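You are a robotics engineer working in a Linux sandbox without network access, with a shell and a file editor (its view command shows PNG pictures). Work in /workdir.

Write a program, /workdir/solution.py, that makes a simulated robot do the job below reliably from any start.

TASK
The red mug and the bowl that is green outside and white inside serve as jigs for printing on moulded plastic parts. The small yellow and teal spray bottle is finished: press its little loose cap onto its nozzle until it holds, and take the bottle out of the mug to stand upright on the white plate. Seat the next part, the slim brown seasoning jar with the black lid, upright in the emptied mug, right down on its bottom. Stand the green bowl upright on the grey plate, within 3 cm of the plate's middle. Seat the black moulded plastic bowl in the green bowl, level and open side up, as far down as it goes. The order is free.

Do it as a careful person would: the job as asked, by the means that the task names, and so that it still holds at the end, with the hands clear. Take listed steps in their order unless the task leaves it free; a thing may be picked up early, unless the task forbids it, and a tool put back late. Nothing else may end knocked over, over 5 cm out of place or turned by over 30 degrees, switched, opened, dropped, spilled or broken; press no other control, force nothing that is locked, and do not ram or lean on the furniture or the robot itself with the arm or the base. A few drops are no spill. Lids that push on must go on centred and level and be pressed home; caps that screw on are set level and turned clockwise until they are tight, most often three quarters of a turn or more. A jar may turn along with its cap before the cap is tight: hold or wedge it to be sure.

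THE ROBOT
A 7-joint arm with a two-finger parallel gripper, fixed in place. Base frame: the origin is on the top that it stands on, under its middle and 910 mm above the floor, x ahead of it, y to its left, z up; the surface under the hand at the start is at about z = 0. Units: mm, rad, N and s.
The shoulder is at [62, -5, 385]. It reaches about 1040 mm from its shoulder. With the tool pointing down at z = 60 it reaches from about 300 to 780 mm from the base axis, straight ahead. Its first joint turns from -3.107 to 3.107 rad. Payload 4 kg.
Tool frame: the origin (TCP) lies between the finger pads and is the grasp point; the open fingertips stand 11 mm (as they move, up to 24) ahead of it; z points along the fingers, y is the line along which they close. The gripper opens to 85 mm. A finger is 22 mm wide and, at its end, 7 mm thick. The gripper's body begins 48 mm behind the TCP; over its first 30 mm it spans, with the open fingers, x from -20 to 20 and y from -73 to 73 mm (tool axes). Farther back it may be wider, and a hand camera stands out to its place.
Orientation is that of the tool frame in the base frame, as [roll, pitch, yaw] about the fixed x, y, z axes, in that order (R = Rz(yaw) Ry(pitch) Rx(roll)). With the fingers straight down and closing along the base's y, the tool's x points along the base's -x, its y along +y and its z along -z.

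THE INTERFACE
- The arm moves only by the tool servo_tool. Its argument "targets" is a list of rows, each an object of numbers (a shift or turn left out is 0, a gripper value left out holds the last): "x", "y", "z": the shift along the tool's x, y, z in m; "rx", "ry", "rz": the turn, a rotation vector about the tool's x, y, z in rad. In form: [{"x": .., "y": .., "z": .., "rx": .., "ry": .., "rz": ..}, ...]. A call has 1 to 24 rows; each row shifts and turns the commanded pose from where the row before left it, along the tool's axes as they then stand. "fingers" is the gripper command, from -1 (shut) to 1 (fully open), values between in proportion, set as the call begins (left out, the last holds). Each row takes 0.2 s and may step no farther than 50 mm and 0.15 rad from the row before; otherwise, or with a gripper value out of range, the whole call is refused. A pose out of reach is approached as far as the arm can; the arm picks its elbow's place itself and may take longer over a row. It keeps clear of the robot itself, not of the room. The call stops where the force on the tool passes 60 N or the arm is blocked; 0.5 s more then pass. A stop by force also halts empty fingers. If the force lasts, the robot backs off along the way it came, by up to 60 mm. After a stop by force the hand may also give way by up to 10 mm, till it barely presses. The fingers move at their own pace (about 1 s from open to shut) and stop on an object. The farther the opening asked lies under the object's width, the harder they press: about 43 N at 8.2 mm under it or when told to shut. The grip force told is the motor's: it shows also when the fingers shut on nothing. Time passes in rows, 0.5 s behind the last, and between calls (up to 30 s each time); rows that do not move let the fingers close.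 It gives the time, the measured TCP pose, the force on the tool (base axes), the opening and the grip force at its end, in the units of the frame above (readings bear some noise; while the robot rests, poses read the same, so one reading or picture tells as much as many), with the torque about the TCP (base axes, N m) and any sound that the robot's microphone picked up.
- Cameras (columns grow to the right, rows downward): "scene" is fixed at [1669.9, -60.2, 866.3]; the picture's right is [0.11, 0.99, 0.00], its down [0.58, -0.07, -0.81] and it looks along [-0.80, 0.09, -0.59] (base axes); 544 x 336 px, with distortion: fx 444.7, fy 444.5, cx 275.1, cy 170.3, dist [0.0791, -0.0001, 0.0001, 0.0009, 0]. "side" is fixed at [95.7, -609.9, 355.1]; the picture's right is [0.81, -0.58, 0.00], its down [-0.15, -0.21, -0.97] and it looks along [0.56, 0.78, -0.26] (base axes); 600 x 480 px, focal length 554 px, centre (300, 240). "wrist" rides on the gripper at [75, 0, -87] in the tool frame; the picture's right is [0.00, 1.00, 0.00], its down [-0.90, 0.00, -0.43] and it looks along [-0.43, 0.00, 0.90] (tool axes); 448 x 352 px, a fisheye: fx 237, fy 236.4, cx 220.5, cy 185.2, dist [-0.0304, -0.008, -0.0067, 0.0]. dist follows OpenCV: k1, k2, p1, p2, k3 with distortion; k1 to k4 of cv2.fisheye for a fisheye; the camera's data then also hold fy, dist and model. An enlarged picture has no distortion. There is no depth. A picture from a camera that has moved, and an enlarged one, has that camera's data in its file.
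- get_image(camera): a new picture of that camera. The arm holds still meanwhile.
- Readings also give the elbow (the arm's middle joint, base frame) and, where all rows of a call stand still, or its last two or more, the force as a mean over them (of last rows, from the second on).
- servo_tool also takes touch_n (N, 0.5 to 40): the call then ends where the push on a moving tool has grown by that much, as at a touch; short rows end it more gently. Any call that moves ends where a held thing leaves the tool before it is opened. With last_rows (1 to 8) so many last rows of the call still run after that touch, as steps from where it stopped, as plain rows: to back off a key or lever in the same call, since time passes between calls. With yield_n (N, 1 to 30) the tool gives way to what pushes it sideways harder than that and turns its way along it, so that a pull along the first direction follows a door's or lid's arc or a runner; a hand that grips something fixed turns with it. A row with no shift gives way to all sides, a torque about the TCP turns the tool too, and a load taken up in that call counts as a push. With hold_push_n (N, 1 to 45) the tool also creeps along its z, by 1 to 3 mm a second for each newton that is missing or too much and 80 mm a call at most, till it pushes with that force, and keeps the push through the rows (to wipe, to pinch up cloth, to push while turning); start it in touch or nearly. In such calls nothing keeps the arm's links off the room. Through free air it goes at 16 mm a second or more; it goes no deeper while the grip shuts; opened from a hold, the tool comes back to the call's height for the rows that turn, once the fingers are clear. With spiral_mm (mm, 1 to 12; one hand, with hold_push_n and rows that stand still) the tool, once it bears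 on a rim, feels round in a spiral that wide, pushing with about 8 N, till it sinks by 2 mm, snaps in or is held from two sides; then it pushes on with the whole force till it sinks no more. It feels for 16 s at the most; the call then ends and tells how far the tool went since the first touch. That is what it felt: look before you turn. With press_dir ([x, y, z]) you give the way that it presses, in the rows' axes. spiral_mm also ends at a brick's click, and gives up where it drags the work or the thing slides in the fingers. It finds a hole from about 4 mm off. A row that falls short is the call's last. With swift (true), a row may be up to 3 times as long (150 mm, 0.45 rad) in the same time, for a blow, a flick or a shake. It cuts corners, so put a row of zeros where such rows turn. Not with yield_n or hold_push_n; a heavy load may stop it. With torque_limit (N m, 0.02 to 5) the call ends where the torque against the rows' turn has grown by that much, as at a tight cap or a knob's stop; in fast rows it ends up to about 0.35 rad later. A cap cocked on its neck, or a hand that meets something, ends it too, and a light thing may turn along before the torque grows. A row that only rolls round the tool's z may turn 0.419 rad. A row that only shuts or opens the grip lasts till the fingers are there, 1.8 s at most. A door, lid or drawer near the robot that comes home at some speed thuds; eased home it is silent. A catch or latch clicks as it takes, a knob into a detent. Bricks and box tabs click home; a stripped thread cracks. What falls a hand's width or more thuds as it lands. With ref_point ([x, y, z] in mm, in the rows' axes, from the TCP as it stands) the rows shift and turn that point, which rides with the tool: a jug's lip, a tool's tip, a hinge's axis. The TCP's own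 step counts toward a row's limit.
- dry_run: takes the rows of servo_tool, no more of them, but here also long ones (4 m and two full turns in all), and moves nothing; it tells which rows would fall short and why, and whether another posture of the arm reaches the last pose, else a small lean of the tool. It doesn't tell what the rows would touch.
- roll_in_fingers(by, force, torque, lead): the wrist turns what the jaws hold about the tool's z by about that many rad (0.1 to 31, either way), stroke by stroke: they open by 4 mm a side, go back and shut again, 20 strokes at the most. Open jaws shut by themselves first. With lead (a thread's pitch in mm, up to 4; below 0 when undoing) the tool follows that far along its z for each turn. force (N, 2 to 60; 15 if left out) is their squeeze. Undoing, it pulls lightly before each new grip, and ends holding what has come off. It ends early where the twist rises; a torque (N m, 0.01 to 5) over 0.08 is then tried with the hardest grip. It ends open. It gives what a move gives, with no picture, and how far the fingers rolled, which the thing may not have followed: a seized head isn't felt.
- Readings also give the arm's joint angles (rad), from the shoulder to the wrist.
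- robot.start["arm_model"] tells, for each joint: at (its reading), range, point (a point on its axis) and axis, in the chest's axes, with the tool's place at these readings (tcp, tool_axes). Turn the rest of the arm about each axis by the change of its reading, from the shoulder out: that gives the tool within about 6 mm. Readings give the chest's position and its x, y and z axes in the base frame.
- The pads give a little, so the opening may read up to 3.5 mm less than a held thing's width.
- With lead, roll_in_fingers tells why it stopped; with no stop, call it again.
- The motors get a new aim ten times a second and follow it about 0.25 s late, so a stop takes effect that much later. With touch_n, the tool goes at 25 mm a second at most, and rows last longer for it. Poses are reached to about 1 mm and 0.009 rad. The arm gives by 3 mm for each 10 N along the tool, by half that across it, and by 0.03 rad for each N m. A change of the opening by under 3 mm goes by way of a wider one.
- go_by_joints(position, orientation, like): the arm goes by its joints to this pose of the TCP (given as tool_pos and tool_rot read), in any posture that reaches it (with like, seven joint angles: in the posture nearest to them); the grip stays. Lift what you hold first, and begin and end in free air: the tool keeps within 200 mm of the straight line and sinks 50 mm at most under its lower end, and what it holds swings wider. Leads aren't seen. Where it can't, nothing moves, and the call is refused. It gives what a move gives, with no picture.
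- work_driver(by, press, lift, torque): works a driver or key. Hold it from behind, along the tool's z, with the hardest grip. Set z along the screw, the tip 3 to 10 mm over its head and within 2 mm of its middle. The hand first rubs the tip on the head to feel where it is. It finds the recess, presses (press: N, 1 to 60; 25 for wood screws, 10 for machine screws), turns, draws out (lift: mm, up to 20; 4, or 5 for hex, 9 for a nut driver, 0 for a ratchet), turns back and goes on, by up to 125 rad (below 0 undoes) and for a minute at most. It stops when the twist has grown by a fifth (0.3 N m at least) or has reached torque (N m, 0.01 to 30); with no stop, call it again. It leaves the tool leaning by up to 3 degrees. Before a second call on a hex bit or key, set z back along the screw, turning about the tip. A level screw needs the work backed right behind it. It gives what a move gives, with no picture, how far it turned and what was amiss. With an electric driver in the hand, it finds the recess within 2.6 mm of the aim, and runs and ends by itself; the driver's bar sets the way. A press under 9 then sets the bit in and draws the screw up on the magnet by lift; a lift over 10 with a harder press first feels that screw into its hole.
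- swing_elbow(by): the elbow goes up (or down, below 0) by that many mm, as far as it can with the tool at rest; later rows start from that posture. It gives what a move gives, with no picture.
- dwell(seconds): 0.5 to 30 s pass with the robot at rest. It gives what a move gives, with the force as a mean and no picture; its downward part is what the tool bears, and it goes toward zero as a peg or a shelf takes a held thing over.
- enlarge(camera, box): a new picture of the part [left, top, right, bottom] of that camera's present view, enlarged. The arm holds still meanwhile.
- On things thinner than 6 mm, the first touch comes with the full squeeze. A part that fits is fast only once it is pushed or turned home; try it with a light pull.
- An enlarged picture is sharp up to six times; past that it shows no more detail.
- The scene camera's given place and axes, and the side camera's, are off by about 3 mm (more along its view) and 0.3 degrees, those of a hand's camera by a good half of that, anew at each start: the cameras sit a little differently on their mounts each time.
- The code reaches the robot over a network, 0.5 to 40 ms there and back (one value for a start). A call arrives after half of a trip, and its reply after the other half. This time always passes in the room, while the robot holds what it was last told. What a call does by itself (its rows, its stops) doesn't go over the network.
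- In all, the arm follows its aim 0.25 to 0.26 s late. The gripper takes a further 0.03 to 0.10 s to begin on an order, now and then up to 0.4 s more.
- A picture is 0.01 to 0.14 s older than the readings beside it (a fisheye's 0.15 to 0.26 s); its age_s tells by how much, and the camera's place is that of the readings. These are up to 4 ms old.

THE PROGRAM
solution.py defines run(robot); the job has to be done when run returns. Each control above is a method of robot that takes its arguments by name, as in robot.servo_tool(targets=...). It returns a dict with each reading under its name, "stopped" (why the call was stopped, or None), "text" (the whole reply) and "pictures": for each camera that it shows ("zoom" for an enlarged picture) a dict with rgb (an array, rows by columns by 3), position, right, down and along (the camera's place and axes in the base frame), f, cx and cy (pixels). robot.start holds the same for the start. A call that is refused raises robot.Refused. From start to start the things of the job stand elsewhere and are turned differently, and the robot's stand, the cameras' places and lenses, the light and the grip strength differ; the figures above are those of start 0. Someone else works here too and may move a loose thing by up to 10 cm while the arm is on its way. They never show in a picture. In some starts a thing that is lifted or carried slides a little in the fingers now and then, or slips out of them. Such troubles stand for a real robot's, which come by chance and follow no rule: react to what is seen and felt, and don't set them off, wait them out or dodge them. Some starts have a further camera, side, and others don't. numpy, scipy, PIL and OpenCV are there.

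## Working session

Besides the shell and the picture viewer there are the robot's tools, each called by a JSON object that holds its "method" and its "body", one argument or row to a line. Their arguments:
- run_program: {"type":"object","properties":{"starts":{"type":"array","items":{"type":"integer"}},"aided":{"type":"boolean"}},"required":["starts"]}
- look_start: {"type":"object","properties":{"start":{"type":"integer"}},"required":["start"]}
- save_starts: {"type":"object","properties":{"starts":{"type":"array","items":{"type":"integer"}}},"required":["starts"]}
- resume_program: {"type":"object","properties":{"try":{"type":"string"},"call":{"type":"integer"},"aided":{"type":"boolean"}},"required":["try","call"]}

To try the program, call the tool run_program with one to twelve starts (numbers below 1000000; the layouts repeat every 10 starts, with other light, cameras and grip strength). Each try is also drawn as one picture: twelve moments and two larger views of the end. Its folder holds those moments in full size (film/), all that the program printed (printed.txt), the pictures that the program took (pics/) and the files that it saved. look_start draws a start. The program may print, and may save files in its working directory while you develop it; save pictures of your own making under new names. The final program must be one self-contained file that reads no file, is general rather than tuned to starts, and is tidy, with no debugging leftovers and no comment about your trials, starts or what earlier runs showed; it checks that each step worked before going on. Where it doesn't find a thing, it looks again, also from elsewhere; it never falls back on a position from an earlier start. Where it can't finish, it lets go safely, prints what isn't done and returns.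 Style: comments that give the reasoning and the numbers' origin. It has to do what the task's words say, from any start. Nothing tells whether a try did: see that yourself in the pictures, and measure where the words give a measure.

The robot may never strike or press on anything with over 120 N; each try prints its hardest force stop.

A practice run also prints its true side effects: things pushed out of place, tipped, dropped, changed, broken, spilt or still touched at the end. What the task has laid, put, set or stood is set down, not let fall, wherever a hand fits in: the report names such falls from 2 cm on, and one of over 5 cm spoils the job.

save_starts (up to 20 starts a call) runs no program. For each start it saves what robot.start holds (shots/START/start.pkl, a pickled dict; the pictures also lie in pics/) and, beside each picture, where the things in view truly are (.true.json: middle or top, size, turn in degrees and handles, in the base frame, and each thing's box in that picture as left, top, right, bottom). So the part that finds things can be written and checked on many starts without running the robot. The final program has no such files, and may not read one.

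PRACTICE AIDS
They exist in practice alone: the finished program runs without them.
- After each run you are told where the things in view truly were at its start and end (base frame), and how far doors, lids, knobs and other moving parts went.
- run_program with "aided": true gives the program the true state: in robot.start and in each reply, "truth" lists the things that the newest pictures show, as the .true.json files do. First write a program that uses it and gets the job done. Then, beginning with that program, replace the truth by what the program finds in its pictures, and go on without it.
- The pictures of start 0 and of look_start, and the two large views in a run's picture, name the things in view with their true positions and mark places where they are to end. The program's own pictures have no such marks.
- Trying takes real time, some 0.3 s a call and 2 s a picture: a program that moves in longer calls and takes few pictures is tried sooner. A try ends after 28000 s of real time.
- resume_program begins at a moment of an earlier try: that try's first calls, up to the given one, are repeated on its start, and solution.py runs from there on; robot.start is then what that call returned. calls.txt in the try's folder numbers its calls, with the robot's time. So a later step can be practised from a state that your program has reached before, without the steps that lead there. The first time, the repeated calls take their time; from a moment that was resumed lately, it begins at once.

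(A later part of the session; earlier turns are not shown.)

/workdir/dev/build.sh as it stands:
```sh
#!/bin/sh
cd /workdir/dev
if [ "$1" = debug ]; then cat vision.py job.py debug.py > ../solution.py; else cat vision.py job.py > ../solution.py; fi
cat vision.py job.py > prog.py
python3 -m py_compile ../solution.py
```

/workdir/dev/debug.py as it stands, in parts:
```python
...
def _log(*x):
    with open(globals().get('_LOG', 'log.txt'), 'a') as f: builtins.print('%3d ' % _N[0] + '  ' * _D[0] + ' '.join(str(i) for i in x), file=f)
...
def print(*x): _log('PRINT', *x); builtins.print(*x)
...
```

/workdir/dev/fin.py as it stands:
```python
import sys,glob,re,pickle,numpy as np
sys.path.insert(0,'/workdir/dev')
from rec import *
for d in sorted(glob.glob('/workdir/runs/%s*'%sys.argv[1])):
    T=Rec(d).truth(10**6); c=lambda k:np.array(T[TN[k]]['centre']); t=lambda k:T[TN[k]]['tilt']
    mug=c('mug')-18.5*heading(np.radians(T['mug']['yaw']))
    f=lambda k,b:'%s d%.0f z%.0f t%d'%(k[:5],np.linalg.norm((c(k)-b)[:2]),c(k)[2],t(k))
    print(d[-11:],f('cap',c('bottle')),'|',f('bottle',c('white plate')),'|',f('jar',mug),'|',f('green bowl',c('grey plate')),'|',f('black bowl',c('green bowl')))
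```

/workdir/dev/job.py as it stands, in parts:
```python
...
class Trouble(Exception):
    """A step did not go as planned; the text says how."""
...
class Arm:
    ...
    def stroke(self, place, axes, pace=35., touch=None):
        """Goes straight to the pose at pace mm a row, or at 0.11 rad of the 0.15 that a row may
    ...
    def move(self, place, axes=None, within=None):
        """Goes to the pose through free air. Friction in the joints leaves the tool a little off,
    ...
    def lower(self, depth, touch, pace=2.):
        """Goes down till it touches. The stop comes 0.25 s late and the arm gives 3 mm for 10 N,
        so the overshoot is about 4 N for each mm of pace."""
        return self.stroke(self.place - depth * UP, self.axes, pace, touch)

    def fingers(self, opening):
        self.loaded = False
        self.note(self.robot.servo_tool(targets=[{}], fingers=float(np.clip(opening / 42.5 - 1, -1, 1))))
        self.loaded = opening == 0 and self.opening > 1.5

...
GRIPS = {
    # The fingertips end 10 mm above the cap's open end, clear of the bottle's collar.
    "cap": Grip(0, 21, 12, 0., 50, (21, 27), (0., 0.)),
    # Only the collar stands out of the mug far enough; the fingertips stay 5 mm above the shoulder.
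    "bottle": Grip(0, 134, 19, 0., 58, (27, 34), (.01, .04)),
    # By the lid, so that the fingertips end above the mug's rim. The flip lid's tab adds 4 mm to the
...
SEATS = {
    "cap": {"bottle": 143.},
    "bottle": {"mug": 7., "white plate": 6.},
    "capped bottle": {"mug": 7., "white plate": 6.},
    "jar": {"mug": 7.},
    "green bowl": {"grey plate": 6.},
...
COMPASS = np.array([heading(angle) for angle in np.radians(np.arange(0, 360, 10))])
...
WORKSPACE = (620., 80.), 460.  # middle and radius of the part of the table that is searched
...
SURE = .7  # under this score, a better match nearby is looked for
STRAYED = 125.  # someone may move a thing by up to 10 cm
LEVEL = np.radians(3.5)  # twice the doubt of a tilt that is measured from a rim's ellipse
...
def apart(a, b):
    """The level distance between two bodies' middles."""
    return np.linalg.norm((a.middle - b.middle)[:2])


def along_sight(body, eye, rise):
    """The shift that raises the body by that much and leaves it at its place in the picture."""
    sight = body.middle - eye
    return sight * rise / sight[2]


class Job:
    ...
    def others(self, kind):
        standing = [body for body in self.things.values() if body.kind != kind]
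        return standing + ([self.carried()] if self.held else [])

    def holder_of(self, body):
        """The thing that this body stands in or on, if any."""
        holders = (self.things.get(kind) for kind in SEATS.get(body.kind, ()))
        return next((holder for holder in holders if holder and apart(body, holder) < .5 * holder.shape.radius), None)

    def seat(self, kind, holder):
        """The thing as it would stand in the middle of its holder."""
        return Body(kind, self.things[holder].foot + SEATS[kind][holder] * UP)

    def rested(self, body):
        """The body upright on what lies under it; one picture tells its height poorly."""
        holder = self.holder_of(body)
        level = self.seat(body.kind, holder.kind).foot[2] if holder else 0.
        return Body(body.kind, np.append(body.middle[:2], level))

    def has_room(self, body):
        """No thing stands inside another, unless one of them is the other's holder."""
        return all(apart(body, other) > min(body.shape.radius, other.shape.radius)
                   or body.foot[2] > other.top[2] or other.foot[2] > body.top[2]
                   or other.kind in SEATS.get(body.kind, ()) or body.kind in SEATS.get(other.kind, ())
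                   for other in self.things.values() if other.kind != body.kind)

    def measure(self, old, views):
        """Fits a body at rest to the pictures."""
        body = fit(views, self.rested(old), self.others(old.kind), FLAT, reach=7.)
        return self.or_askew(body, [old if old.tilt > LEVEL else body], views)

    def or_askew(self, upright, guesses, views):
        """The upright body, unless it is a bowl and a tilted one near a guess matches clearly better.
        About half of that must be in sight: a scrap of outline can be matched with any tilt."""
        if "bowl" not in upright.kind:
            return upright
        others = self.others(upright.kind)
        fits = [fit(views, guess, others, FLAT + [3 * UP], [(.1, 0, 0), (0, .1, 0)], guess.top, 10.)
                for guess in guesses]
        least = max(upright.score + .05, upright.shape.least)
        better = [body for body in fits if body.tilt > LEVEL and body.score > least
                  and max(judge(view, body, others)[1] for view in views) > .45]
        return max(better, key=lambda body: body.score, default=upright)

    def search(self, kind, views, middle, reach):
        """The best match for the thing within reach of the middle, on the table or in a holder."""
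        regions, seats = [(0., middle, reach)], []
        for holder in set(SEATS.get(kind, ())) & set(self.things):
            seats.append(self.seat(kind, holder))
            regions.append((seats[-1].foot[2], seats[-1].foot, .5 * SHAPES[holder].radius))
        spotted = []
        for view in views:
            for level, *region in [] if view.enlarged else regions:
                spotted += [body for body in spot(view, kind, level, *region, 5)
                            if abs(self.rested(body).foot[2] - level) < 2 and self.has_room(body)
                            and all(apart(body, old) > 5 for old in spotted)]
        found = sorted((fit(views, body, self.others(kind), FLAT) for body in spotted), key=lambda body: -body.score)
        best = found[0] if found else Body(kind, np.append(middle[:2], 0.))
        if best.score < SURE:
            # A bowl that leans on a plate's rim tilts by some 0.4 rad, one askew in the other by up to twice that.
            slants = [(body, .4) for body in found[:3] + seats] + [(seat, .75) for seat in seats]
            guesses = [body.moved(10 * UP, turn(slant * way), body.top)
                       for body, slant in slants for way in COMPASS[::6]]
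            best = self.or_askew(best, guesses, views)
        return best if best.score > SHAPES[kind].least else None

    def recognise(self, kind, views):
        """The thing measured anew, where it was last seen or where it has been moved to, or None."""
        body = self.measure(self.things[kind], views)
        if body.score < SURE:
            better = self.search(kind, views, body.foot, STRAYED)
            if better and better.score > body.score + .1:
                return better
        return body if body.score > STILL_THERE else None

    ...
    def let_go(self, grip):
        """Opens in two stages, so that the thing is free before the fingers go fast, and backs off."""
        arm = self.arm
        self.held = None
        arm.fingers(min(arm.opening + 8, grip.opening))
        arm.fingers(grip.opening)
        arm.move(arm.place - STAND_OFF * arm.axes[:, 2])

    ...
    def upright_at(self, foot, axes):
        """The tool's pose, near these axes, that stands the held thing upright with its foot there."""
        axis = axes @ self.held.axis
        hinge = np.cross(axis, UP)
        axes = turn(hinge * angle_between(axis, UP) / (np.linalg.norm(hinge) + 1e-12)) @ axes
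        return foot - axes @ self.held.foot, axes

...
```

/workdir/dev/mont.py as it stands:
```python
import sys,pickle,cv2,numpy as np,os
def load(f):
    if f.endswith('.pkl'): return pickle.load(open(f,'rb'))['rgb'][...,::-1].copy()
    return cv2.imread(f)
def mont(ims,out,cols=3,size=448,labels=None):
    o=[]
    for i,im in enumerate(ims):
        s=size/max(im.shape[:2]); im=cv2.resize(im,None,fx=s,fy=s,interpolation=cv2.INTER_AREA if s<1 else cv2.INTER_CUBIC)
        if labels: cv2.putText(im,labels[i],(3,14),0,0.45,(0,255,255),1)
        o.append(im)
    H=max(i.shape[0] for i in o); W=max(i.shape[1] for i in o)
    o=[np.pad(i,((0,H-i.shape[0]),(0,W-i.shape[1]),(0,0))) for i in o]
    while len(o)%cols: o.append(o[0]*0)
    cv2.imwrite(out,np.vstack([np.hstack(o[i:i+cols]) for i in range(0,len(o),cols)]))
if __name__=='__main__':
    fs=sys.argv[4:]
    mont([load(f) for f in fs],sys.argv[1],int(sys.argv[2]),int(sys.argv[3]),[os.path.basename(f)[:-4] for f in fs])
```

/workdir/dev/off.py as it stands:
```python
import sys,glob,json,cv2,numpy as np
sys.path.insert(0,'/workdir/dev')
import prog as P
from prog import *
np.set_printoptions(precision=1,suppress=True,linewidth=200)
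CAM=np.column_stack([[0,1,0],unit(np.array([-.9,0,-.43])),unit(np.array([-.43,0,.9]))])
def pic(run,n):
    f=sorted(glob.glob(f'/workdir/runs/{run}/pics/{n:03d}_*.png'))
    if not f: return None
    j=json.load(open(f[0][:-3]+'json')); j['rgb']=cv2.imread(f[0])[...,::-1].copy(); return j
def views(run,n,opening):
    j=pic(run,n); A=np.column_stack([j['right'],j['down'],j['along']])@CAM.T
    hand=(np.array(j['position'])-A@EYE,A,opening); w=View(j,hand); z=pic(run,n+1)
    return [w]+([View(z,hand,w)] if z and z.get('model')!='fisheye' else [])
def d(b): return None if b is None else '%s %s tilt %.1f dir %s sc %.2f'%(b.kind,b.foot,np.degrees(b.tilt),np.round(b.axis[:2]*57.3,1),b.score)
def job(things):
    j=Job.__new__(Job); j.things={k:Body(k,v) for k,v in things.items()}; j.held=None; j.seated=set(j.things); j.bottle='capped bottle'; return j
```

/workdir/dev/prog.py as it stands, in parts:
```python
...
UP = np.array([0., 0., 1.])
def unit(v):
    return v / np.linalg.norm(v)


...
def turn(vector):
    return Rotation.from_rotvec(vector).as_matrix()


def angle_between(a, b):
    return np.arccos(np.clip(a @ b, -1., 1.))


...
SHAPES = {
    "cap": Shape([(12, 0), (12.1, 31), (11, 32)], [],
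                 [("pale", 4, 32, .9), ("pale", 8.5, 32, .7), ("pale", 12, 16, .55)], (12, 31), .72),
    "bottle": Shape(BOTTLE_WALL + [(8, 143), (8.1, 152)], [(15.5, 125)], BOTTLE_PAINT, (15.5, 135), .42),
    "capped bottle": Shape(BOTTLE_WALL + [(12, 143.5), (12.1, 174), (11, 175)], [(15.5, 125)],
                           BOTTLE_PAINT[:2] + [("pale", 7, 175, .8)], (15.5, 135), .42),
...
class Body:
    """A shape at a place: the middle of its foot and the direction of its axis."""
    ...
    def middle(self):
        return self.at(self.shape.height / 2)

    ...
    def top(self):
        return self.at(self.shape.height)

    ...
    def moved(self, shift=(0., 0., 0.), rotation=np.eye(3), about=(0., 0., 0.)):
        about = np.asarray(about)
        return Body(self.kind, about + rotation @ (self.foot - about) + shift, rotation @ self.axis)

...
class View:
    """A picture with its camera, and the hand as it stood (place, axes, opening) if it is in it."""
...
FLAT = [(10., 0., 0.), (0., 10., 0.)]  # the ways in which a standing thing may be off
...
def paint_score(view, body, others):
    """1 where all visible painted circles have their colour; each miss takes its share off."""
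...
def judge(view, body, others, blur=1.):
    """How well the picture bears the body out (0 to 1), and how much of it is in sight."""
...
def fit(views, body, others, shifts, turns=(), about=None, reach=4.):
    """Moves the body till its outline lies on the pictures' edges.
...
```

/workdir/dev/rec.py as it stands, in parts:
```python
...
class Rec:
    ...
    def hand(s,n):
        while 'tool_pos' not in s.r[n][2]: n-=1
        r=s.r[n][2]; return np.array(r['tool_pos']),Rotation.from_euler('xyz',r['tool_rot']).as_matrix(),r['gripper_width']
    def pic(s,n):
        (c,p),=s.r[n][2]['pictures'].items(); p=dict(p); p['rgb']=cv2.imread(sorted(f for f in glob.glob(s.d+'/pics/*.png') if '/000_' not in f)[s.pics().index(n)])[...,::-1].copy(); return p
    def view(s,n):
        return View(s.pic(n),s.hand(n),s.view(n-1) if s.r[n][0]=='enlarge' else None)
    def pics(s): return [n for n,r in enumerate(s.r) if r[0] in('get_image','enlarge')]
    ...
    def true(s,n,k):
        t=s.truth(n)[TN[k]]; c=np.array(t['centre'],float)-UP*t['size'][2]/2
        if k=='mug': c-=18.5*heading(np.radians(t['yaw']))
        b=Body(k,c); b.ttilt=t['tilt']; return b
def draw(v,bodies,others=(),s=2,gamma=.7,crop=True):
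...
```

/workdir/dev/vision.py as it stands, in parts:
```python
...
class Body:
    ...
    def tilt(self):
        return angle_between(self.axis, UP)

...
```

```bash
cd /workdir/dev; tail -32 ../runs/033_start149/log.txt | grep "bowl\|grey" | sed 's/  */ /g' | cut -c1-210; echo; grep -A45 "left the fingers')" ../runs/033_start145/log.txt | grep "bowl\|grey" | sed 's/  */ /g' | cut -c1-210 | head -24; python3 fin.py 033_start145
```

```text
184 measure <black bowl [899.5 12.7 34.5] tilt 0.0 sc 0.00 ERR [0.5 2.7 0. ] ttilt 4> -> <black bowl [898.3 12.7 34.5] tilt 0.0 sc 0.76 ERR [-0.7 2.7 0. ] ttilt 4>
184 recognise 'black bowl' -> <black bowl [898.3 12.7 34.5] tilt 0.0 sc 0.76 ERR [-0.7 2.7 0. ] ttilt 4>
185 survey ['white plate', 'grey plate', 'green bowl', 'black bowl', 'mug', 'bottle', 'jar', 'cap']
192 measure <grey plate [892. 6.9 0. ] tilt 0.0 sc 0.95 ERR [ 2. -3.1 0. ] ttilt 0> -> <grey plate [893.5 9.5 0. ] tilt 0.0 sc 0.84 ERR [ 3.5 -0.5 0. ] ttilt 0>
192 recognise 'grey plate' -> <grey plate [893.5 9.5 0. ] tilt 0.0 sc 0.84 ERR [ 3.5 -0.5 0. ] ttilt 0>
192 measure <green bowl [899.5 12.2 6. ] tilt 0.0 sc 0.98 ERR [2.5 1.2 0. ] ttilt 0> -> <green bowl [902.8 8.4 6. ] tilt 0.0 sc 0.02 ERR [ 5.8 -2.6 0. ] ttilt 0>
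192 search 'green bowl' array([902.8, 8.4, 6. ]) np.float64(125.0) -> <green bowl [928.5 -2.5 6. ] tilt 0.0 sc 0.78 ERR [ 31.5 -13.5 0. ] ttilt 0>
192 recognise 'green bowl' -> <green bowl [928.5 -2.5 6. ] tilt 0.0 sc 0.78 ERR [ 31.5 -13.5 0. ] ttilt 0>
192 measure <black bowl [898.3 12.7 34.5] tilt 0.0 sc 0.76 ERR [-0.7 2.7 0. ] ttilt 4> -> <black bowl [899.7 10.4 34.5] tilt 0.0 sc 0.85 ERR [0.7 0.4 0. ] ttilt 4>
192 recognise 'black bowl' -> <black bowl [899.7 10.4 34.5] tilt 0.0 sc 0.85 ERR [0.7 0.4 0. ] ttilt 4>
192 PRINT Not done: seating the green bowl in or on the grey plate.
192 PRINT Not done: seating the black bowl in or on the green bowl.
192 END cpu 42 [('cap', (array([720., 100., 16.]), 16.0, 0)), ('bottle', (array([730., -20., 83.]), 76.0, 0)), ('capped bottle', (array([730., -20., 83.]), 76.0, 0)), ('jar', (array([544., 177., 63.]), 63.0, 0)

120 survey ['white plate', 'grey plate', 'green bowl', 'black bowl', 'mug', 'bottle', 'jar', 'cap']
126 measure <grey plate [841.6 9.1 0. ] tilt 0.0 sc 0.90 ERR [ 1.6 -0.9 0. ] ttilt 0> -> <grey plate [839.8 10.5 0. ] tilt 0.0 sc 0.68 ERR [-0.2 0.5 0. ] ttilt 0>
126 search 'grey plate' array([839.8, 10.5, 0. ]) np.float64(125.0) -> <grey plate [839.8 10.5 0. ] tilt 0.0 sc 0.68 ERR [-0.2 0.5 0. ] ttilt 0>
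126 recognise 'grey plate' -> <grey plate [839.8 10.5 0. ] tilt 0.0 sc 0.68 ERR [-0.2 0.5 0. ] ttilt 0>
126 measure <green bowl [844.1 7.1 6. ] tilt 0.0 sc 0.95 ERR [4.1 2.1 0. ] ttilt 0> -> <green bowl [841.9 0.9 6. ] tilt 0.0 sc 0.12 ERR [ 1.9 -4.1 0. ] ttilt 0>
126 search 'green bowl' array([841.9, 0.9, 6. ]) np.float64(125.0) -> None
126 recognise 'green bowl' -> None
126 search 'green bowl' np.float64(460.0) -> None
126 search 'black bowl' np.float64(460.0) -> None
135 measure <green bowl [844.1 7.1 6. ] tilt 0.0 sc 0.95 ERR [4.1 2.1 0. ] ttilt 0> -> <green bowl [843.8 2.4 6. ] tilt 0.0 sc 0.16 ERR [ 3.8 -2.6 0. ] ttilt 0>
135 search 'green bowl' array([843.8, 2.4, 6. ]) np.float64(125.0) -> None
135 recognise 'green bowl' -> None
135 search 'green bowl' np.float64(460.0) -> None
135 search 'black bowl' np.float64(460.0) -> None
135 transfer 'black bowl' 'green bowl'
135 transfer RAISES KeyError('green bowl')
33_start145 cap d120 z16 t0 | bottl d273 z83 t0 | jar d333 z63 t0 | green d5 z40 t0 | black d18 z84 t46
```

```bash
cd /workdir/dev; cat > a9.py <<'EOF'
from rec import *
ims=[]
for d in sorted(glob.glob('/workdir/runs/033_start*')):
    r=Rec(d); L=[l.split() for l in open(d+'/exp.txt')]
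    for l in (L[1],L[2]):
        n=int(l[1]); v=View(r.pic(n),r.hand(n),View(r.pic(n-1)))
        ims.append(cv2.resize((255*(v.camera['rgb'][...,::-1]/255)**.7).astype(np.uint8),(340,340)))
    print(d[-8:],v.eye,v.camera['rgb'].shape)
cv2.imwrite('sheet.png',np.vstack([np.hstack(ims[i:i+4]) for i in range(0,16,4)]))
EOF
python3 a9.py
```

```text
start140 [ 441.9 -562.7  791.3] (333, 544, 3)
start141 [1042.5 -446.5  661.8] (333, 544, 3)
start142 [1415.3   52.1  670.1] (333, 544, 3)
start143 [ 793.5 -509.4  777.5] (333, 544, 3)
start144 [ 996.1 -406.1  700.7] (333, 544, 3)
start145 [ 118.2 -489.5  666.3] (333, 544, 3)
start146 [ -38.  -799.2  824. ] (333, 544, 3)
start149 [1140.4 -809.1  795. ] (333, 544, 3)
```

View /workdir/dev/sheet.png

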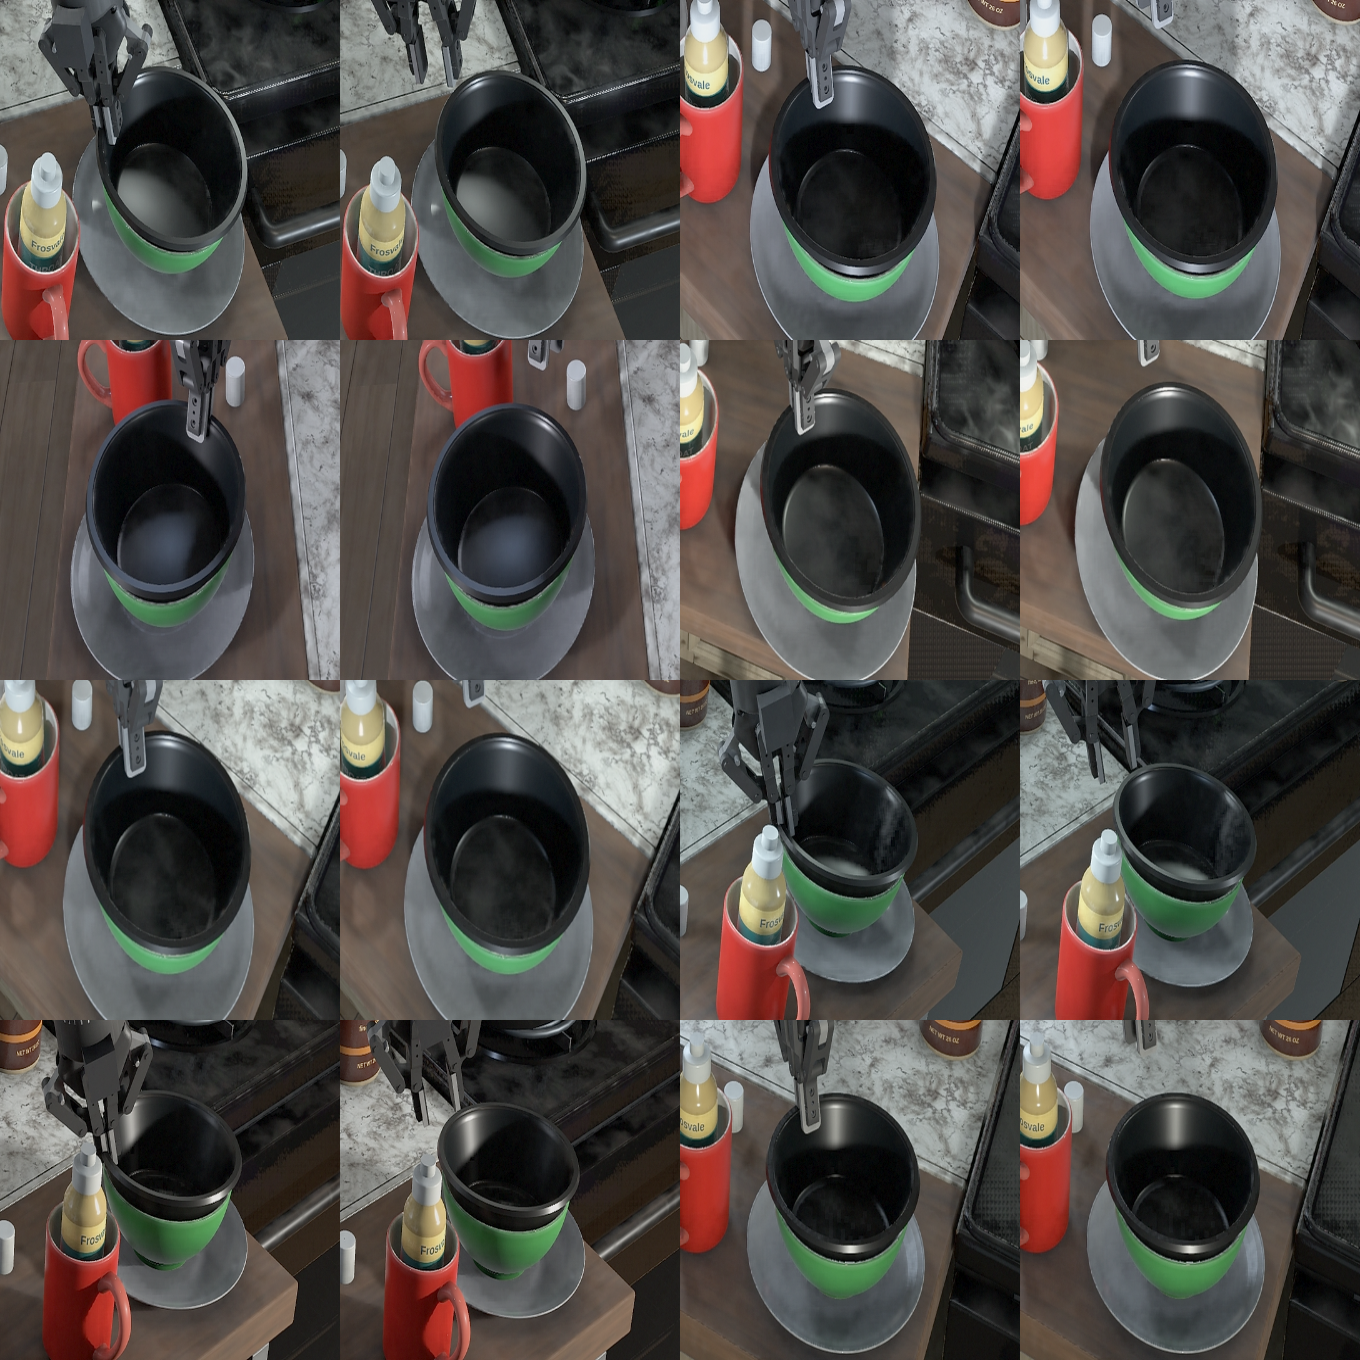

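```bash
cd /workdir/dev; ./build.sh debug; cat > a10.py <<'EOF'
from rec import *
E=[]
for d in sorted(glob.glob('/workdir/runs/033_start*')):
    r=Rec(d); L=[l.split() for l in open(d+'/exp.txt')]; out=[]
    for l in L:
        n=int(l[1]); v=View(r.pic(n),r.hand(n),View(r.pic(n-1)))
        b=Body('black bowl',np.array(l[2:5],float),np.array(l[5:8],float)); tt=float(l[8])
        O=[r.true(n,k) for k in ('green bowl','mug','bottle')]
        g=Body('black bowl',b.foot)
        f=fit([v],g,O,[10*v.axes[:,0],10*v.axes[:,1],3*v.axes[:,2]],[(.1,0,0),(0,.1,0)],g.top,12.)
        f=fit([v],f,O,[10*v.axes[:,0],10*v.axes[:,1],3*v.axes[:,2]],[(.1,0,0),(0,.1,0)],f.top,4.)
        out.append('%s %d/%.1f(%.1f) %.2f'%(l[0][0],tt,np.degrees(f.tilt),np.degrees(angle_between(f.axis,b.axis)),f.score)); E.append((l[0],np.degrees(f.tilt)-tt))
    print(d[-3:],' | '.join(out))
for k in('hover','touch','free'):
    e=np.array([x for t,x in E if t==k]); print(k,'%.2f %.2f %.2f'%(e.mean(),e.std(),abs(e).max()))
EOF
python3 a10.py
```

```text
140 h 1/5.3(5.0) 0.79 | t 2/0.8(0.9) 0.89 | f 2/1.8(1.8) 0.90 | h 2/3.4(4.7) 0.78 | t 1/1.4(0.7) 0.88 | f 1/1.1(1.1) 0.91 | h 1/5.1(5.0) 0.78 | t 2/0.4(1.2) 0.87 | f 2/2.3(2.3) 0.90
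141 h 1/5.0(5.0) 0.74 | t 3/3.0(2.6) 0.92 | f 2/2.6(2.6) 0.92 | h 2/5.0(4.8) 0.75 | t 3/3.7(2.9) 0.91 | f 3/3.8(3.8) 0.91 | h 3/3.2(0.3) 0.83 | t 3/2.9(0.4) 0.88 | f 3/3.5(3.5) 0.91
142 h 0/4.4(4.5) 0.83 | t 2/1.9(1.8) 0.85 | f 2/1.7(1.7) 0.87 | h 5/5.2(1.2) 0.79 | t 5/4.1(0.6) 0.72 | f 4/4.0(4.0) 0.78 | h 3/7.3(5.5) 0.79 | t 4/4.1(2.2) 0.86 | f 3/3.2(3.2) 0.86
143 h 1/1.7(1.7) 0.81 | t 3/3.0(2.6) 0.86 | f 2/2.6(2.6) 0.90 | h 2/2.3(1.8) 0.78 | t 4/3.5(2.9) 0.88 | f 3/3.2(3.2) 0.89 | h 5/4.0(0.9) 0.79 | t 5/4.7(2.3) 0.86 | f 5/4.7(4.7) 0.86
144 h 1/0.5(0.5) 0.83 | t 1/1.1(1.4) 0.94 | f 1/1.0(1.0) 0.94 | h 4/4.7(1.1) 0.83 | t 5/4.3(1.0) 0.89 | f 5/5.1(5.1) 0.91 | h 2/2.7(0.9) 0.84 | t 3/3.2(1.0) 0.89 | f 3/3.0(3.0) 0.91
145 h 2/5.8(5.7) 0.68 | t 2/1.8(1.9) 0.69 | f 2/2.0(2.0) 0.69
146 h 3/11.0(10.9) 0.33 | t 3/1.8(1.7) 0.65 | f 3/1.8(1.8) 0.63 | h 2/1.7(0.7) 0.67 | t 1/2.1(4.4) 0.67 | f 1/2.3(2.3) 0.72 | h 4/4.2(1.8) 0.68 | t 4/1.4(4.4) 0.60 | f 4/1.0(1.0) 0.61
149 h 0/0.1(0.1) 0.83 | t 2/1.0(1.1) 0.80 | f 2/0.9(0.9) 0.82 | h 2/1.5(0.1) 0.84 | t 2/1.7(1.1) 0.82 | f 2/2.0(2.0) 0.87 | h 2/2.3(0.1) 0.83 | t 4/1.3(2.0) 0.78 | f 4/1.9(1.9) 0.78
hover 1.74 2.28 7.99
touch -0.48 0.92 2.71
free -0.16 0.93 2.97
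```

```bash
cd /workdir/dev; python3 - <<'EOF'
s=open('job.py').read()
def rep(a,b):
    global s
    assert s.count(a)==1,(s.count(a),a)
    s=s.replace(a,b)
old=s[s.index("    def has_room(self, body):"):s.index("    def measure(self, old, views):")]
rep(old,'')
rep("and self.has_room(body)\n","\n") if False else None
rep('''                            if abs(self.rested(body).foot[2] - level) < 2 and self.has_room(body)
                            and all(apart(body, old) > 5 for old in spotted)]
''','''                            if abs(self.rested(body).foot[2] - level) < 2
                            and not any(clash(body, other) for other in self.things.values() if other.kind != kind)
                            and all(apart(body, old) > 5 for old in spotted)]
''')
rep('''def along_sight(body, eye, rise):''','''def clash(a, b):
    """Whether two things cannot both be at these places, because one would stand inside the other."""
    if apart(a, b) > min(a.shape.radius, b.shape.radius) or a.foot[2] > b.top[2] or b.foot[2] > a.top[2]:
        return False
    if {a.kind, b.kind} == {"black bowl", "green bowl"}:
        # The one fills the other: even when it lies askew, their middles are less than 20 mm apart.
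        return apart(a, b) > 20
    return a.kind not in SEATS.get(b.kind, ()) and b.kind not in SEATS.get(a.kind, ())


def along_sight(body, eye, rise):''')
open('job.py','w').write(s)
EOF
./build.sh debug; cat > a11.py <<'EOF'
from rec import *
import off,time
r=Rec('033_start149'); V=[r.view(n) for n in r.pics()[-2:]]
j=off.job({'grey plate':(893.5,9.5,0),'green bowl':(899.5,12.2,6),'black bowl':(898.3,12.7,34.5),'mug':(730,-20,0)})
print(off.d(j.recognise('green bowl',V)),off.d(j.search('green bowl',V,*WORKSPACE)))
r=Rec('033_start145'); V=[r.view(n) for n in r.pics()[-5:]]
j=off.job({'grey plate':(840,10.5,0),'green bowl':(844.1,7.1,6),'mug':(680,-20,0),'bottle':(680,-20,7)})
O=j.others('x'); seat=j.seat('black bowl','green bowl')
for VV in (V[:2],V):
  for slant,up in ((.75,10),(.8,15)):
    print(slant,[(round(f.score,2),round(np.degrees(f.tilt))) for f in [fit(VV,g,O,FLAT+[3*UP],[(.1,0,0),(0,.1,0)],g.top,10.) for g in [seat.moved(up*UP,turn(slant*w),seat.top) for w in COMPASS[::3]]]])
ax=unit(np.array([.75*np.sin(.8),-.66*np.sin(.8),np.cos(.8)])); b=Body('black bowl',np.array([827,17,84])-29.5*ax,ax)
f=fit(V,b,O,FLAT+[3*UP],[(.1,0,0),(0,.1,0)],b.top,6.); print(off.d(f),f.middle,[np.round(judge(v,f,O),2).tolist() for v in V],[round(paint_score(v,f,O),2) for v in V])
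cv2.imwrite('sheet.png',np.hstack([cv2.resize(draw(v,[f],O,s=3),(480,480)) for v in (V[0],V[2],V[3])]))
EOF
python3 a11.py
```

```text
None None
0.75 [(0.3, 39), (0.27, 34), (0.6, 49), (0.29, 32), (0.33, 37), (0.3, 38), (0.15, 44), (0.11, 46), (0.08, 43), (0.1, 42), (0.27, 41), (0.29, 40)]
0.8 [(0.22, 47), (0.27, 46), (0.6, 49), (0.3, 32), (0.35, 39), (0.27, 46), (0.16, 44), (0.14, 43), (0.08, 45), (0.1, 46), (0.26, 48), (0.32, 40)]
0.75 [(0.27, 40), (0.36, 40), (0.57, 47), (0.28, 33), (0.26, 38), (0.25, 41), (0.17, 30), (0.11, 37), (0.15, 45), (0.19, 47), (0.3, 36), (0.25, 40)]
0.8 [(0.28, 40), (0.29, 47), (0.58, 47), (0.27, 34), (0.27, 38), (0.27, 44), (0.17, 46), (0.12, 49), (0.14, 50), (0.2, 53), (0.29, 32), (0.25, 40)]
black bowl [812.   31.1  65.8] tilt 47.3 dir [ 30.6 -29. ] sc 0.61 [827.6  16.4  85.6] [[0.62, 0.78], [0.56, 0.34], [0.59, 0.73], [0.63, 0.99], [0.0, 0.0]] [1.0, 1.0, 1.0, np.float32(0.89), 1.0]
```

View /workdir/dev/sheet.png

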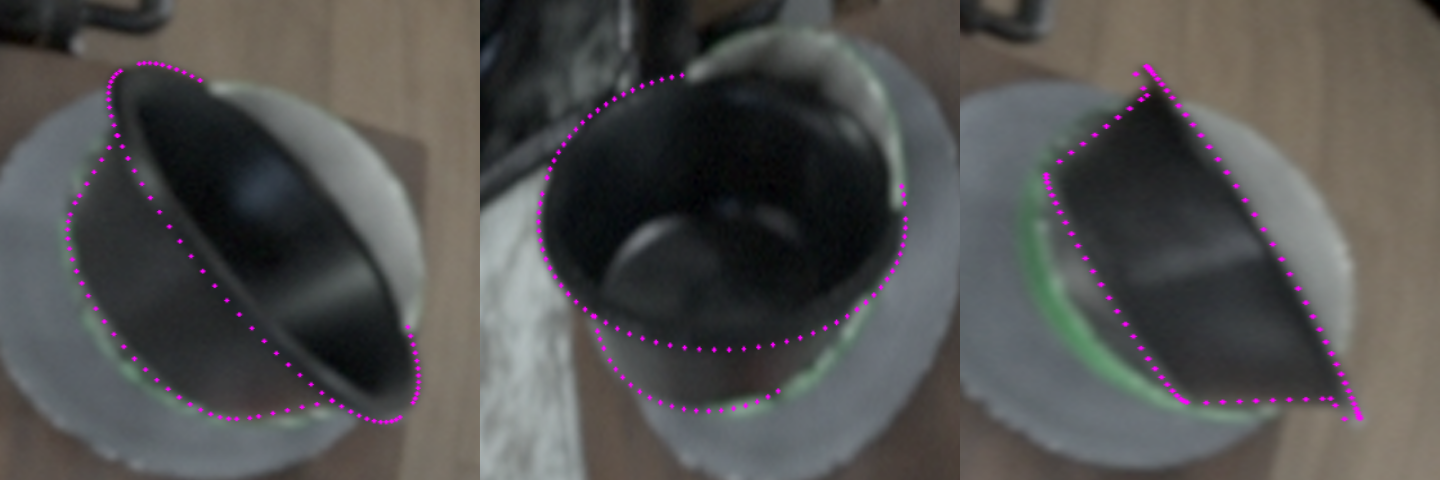

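```bash
cd /workdir/dev; python3 - <<'EOF'
s=open('job.py').read()
def rep(a,b):
    global s
    assert s.count(a)==1,(s.count(a),a)
    s=s.replace(a,b)
rep('''        least = max(upright.score + .05, upright.shape.least)
        better = [body for body in fits if body.tilt > LEVEL and body.score > least
''','''        better = [body for body in fits if body.tilt > LEVEL and body.score > max(upright.score + .05, ASKEW)
''')
old=s[s.index("            # A bowl that leans on a plate's rim tilts"):s.index("    def recognise(")]
rep(old,'''            # A bowl that leans on a plate's rim tilts by some 0.4 rad, one wedged in the other by twice that.
            leans = [(body, .4 * way) for body in found[:3] + seats for way in COMPASS[::6]]
            leans += [(seat, .75 * way) for seat in seats for way in COMPASS[::3]]
            best = self.or_askew(best, [body.moved(10 * UP, turn(lean), body.top) for body, lean in leans], views)
        return best if best.score > SHAPES[kind].least or best.tilt > LEVEL else None

''')
rep('''STRAYED = 125.''','''ASKEW = .5  # enough for a tilted bowl: up to a third of its outline is then black on black
STRAYED = 125.''')
open('job.py','w').write(s)
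EOF
./build.sh debug; cat > a12.py <<'EOF'
from rec import *
import off,time
for run,ns in (('033_start145',None),('030_start207',(105,108,111,114,117))):
    r=Rec(run); V=[r.view(n) for n in ns or r.pics()[-5:]]
    for VV in (V[:2],V):
        j=off.job({'grey plate':(840,10.5,0),'green bowl':(844.1,7.1,6),'mug':(680,-20,0),'bottle':(680,-20,7)}); t=time.time()
        g=j.recognise('green bowl',VV) or j.search('green bowl',VV,*WORKSPACE)
        b=j.search('black bowl',VV,*WORKSPACE); print(off.d(g),off.d(b),round(time.time()-t))
# final surveys: hidden green must not be matched elsewhere
for d in sorted(glob.glob('/workdir/runs/03[123]_start*')+glob.glob('/workdir/runs/020_start*')):
    r=Rec(d); N=10**6; P=[n for n in r.pics() if r.r[n][1]['camera']=='wrist'][-2:]
    if r.true(N,'black bowl').ttilt>6: continue
    V=[r.view(n) for n in P]
    j=off.job({k:r.true(N,k).foot for k in ('grey plate','green bowl','black bowl','mug','jar','white plate')})
    g=j.recognise('green bowl',V) or j.search('green bowl',V,*WORKSPACE)
    print(d[-11:],None if g is None else '%.0f mm t%.0f sc%.2f'%(apart(g,j.things['green bowl']),np.degrees(g.tilt),g.score),end=' | ',flush=True)
EOF
timeout 560 python3 a12.py
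```

```text
green bowl [426.2  -0.4  21.3] tilt 24.1 dir [22.9  4.6] sc 0.62 black bowl [812.   31.4  65.7] tilt 49.0 dir [ 31.9 -29.2] sc 0.60 18
green bowl [423.9  -1.5  21.8] tilt 24.0 dir [23.  4.] sc 0.51 black bowl [812.3  30.3  65.4] tilt 46.6 dir [ 30.4 -28.5] sc 0.57 52
green bowl [422.   61.9   8.8] tilt 23.0 dir [ 18.  -13.4] sc 0.61 black bowl [820.2  30.8  53.6] tilt 42.5 dir [ 29.8 -24.7] sc 0.72 18
None black bowl [819.5  30.6  55.7] tilt 42.1 dir [ 29.4 -24.7] sc 0.66 48
020_start90 None | 020_start91 None | 020_start92 None | 020_start93 None | 020_start94 None | 020_start95 None | 020_start96 None | 020_start97 None | 020_start98 None | 020_start99 None | 31_start120 None | 31_start121 None | 31_start122 None | 31_start123 None | 31_start124 None | 31_start125 None | 31_start127 None | 31_start128 None | 32_start130 None | 32_start132 None | 32_start133 None | 32_start136 None | 32_start137 None | 32_start139 None | 33_start140 4 mm t0 sc0.37 | 33_start141 None | 33_start142 None | 33_start143 None | 33_start144 None | 33_start146 None | 33_start149 None | 
```

```bash
cd /workdir/dev; python3 - <<'EOF'
s=open('job.py').read()
def rep(a,b):
    global s
    assert s.count(a)==1,(s.count(a),a)
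    s=s.replace(a,b)
rep('''ASKEW = .5  # enough for a tilted bowl: up to a third of its outline is then black on black
''','''# The score that proves a bowl tilted. Up to a third of the black one's outline is then black on black.
ASKEW = {"green bowl": SURE, "black bowl": .5}
''')
rep('''        if "bowl" not in upright.kind:
            return upright
        others = self.others(upright.kind)
''','''        if upright.kind not in ASKEW:
            return upright
        others, least = self.others(upright.kind), max(upright.score + .05, ASKEW[upright.kind])
''')
rep("body.score > max(upright.score + .05, ASKEW)","body.score > least")
open('job.py','w').write(s)
EOF
./build.sh debug; cat > a13.py <<'EOF'
from rec import *
import off,prog
prog.ASKEW['black bowl']=.1
for d in sorted(glob.glob('/workdir/runs/03[12]_start*')+glob.glob('/workdir/runs/020_start*')):
    r=Rec(d); N=10**6; P=[n for n in r.pics() if r.r[n][1]['camera']=='wrist'][-2:]
    V=[r.view(n) for n in P]
    j=off.job({k:r.true(N,k).foot for k in ('grey plate','mug','jar','white plate')})
    j.things['x']=Body('white plate',r.true(N,'grey plate').foot+30*UP)
    g=j.search('black bowl',V,*WORKSPACE)
    print(d[-8:],None if g is None else '%s sc%.2f'%(g.middle[:2].round(),g.score),end=' | ',flush=True)
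EOF
timeout 560 python3 a13.py
```

```text
_start90 None | _start91 None | _start92 None | _start93 None | _start94 None | _start95 [995. 175.] sc0.50 | _start96 None | _start97 None | _start98 None | _start99 None | start120 None | start121 None | start122 None | start123 None | start124 None | start125 None | start126 None | start127 None | start128 None | start129 [1026.  293.] sc0.51 | start130 None | start132 None | start133 None | start136 None | start137 None | start139 None | 
```

```bash
cd /workdir/dev; python3 - <<'EOF'
s=open('job.py').read()
def rep(a,b):
    global s
    assert s.count(a)==1,(s.count(a),a)
    s=s.replace(a,b)
rep('''# The score that proves a bowl tilted. Up to a third of the black one's outline is then black on black.
ASKEW = {"green bowl": SURE, "black bowl": .5}
''','')
old=s[s.index("    def or_askew("):s.index("    def search(")]
rep(old,'''    def or_askew(self, upright, guesses, views):
        """The upright body, unless it is a bowl and a tilted one near a guess matches clearly better.
        About half of that must be in sight: a scrap of outline can be matched with any tilt."""
        best, others = upright, self.others(upright.kind)
        for guess in guesses if "bowl" in upright.kind else ():
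            body = fit(views, guess, others, FLAT + [3 * UP], [(.1, 0, 0), (0, .1, 0)], guess.top, 10.)
            # Where the black bowl is wedged in the other, a third of its outline is black on black.
            least = .5 if body.kind == "black bowl" and self.holder_of(body) else SURE
            if (body.tilt > LEVEL and body.score > max(least, upright.score + .05, best.score)
                    and max(judge(view, body, others)[1] for view in views) > .45):
                best = body
        return best

''')
open('job.py','w').write(s)
EOF
cat > e13.py <<'EOF'


_run0 = run
def run(robot):
    h = int(robot.start['pictures']['wrist']['rgb'].sum()); rng = np.random.default_rng(h)
    done = set()
    def once(k):
        if k in done: return False
        done.add(k); _log('PRINT FAULT', k); return True
    down = Job.set_down
    def d(s, foot, entry):
        k = s.held.kind; a = s.arm
        if k == 'black bowl' and foot[2] > 20 and once('drop'):
            place, axes = s.upright_at(foot, a.axes); out = unit((place - foot) * [1, 1, 0])
            R = turn(rng.uniform(.6, .8) * np.cross(out, UP)); top = foot + 58 * UP
            place = top + R @ (place - top) + 22 * UP; axes = R @ axes
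            a.move(a.place + 50 * UP); a.stroke(place + 50 * UP, axes); a.lower(55, 4, 3.); s.let_go(GRIPS[k]); raise Trouble('x')
        return down(s, foot, entry)
    def dd(s, foot, entry):
        k = s.held.kind; a = s.arm
        if k == 'black bowl' and foot[2] > 20 and once('drop'):
            place, axes = s.upright_at(foot, a.axes); out = unit((place - foot) * [1, 1, 0])
            a.move(place + rng.uniform(75, 95) * UP + rng.uniform(5, 25) * out, axes); a.fingers(10); s.let_go(GRIPS[k]); raise Trouble('x')
        return down(s, foot, entry)
    Job.set_down = dd
    try: _run0(robot)
    finally: Job.set_down = down
EOF
./build.sh debug; sed -i '/^# final surveys/,$d' a12.py; sed -i 's/for VV in (V\[:2\],V)/for VV in (V[:2],)/' a12.py; python3 a12.py; cat vision.py job.py debug.py e13.py > ../solution.py; python3 -m py_compile ../solution.py
```

```text
None black bowl [812.   31.4  65.7] tilt 49.0 dir [ 31.9 -29.2] sc 0.60 20
None black bowl [820.2  30.8  53.6] tilt 42.5 dir [ 29.8 -24.7] sc 0.72 19
```

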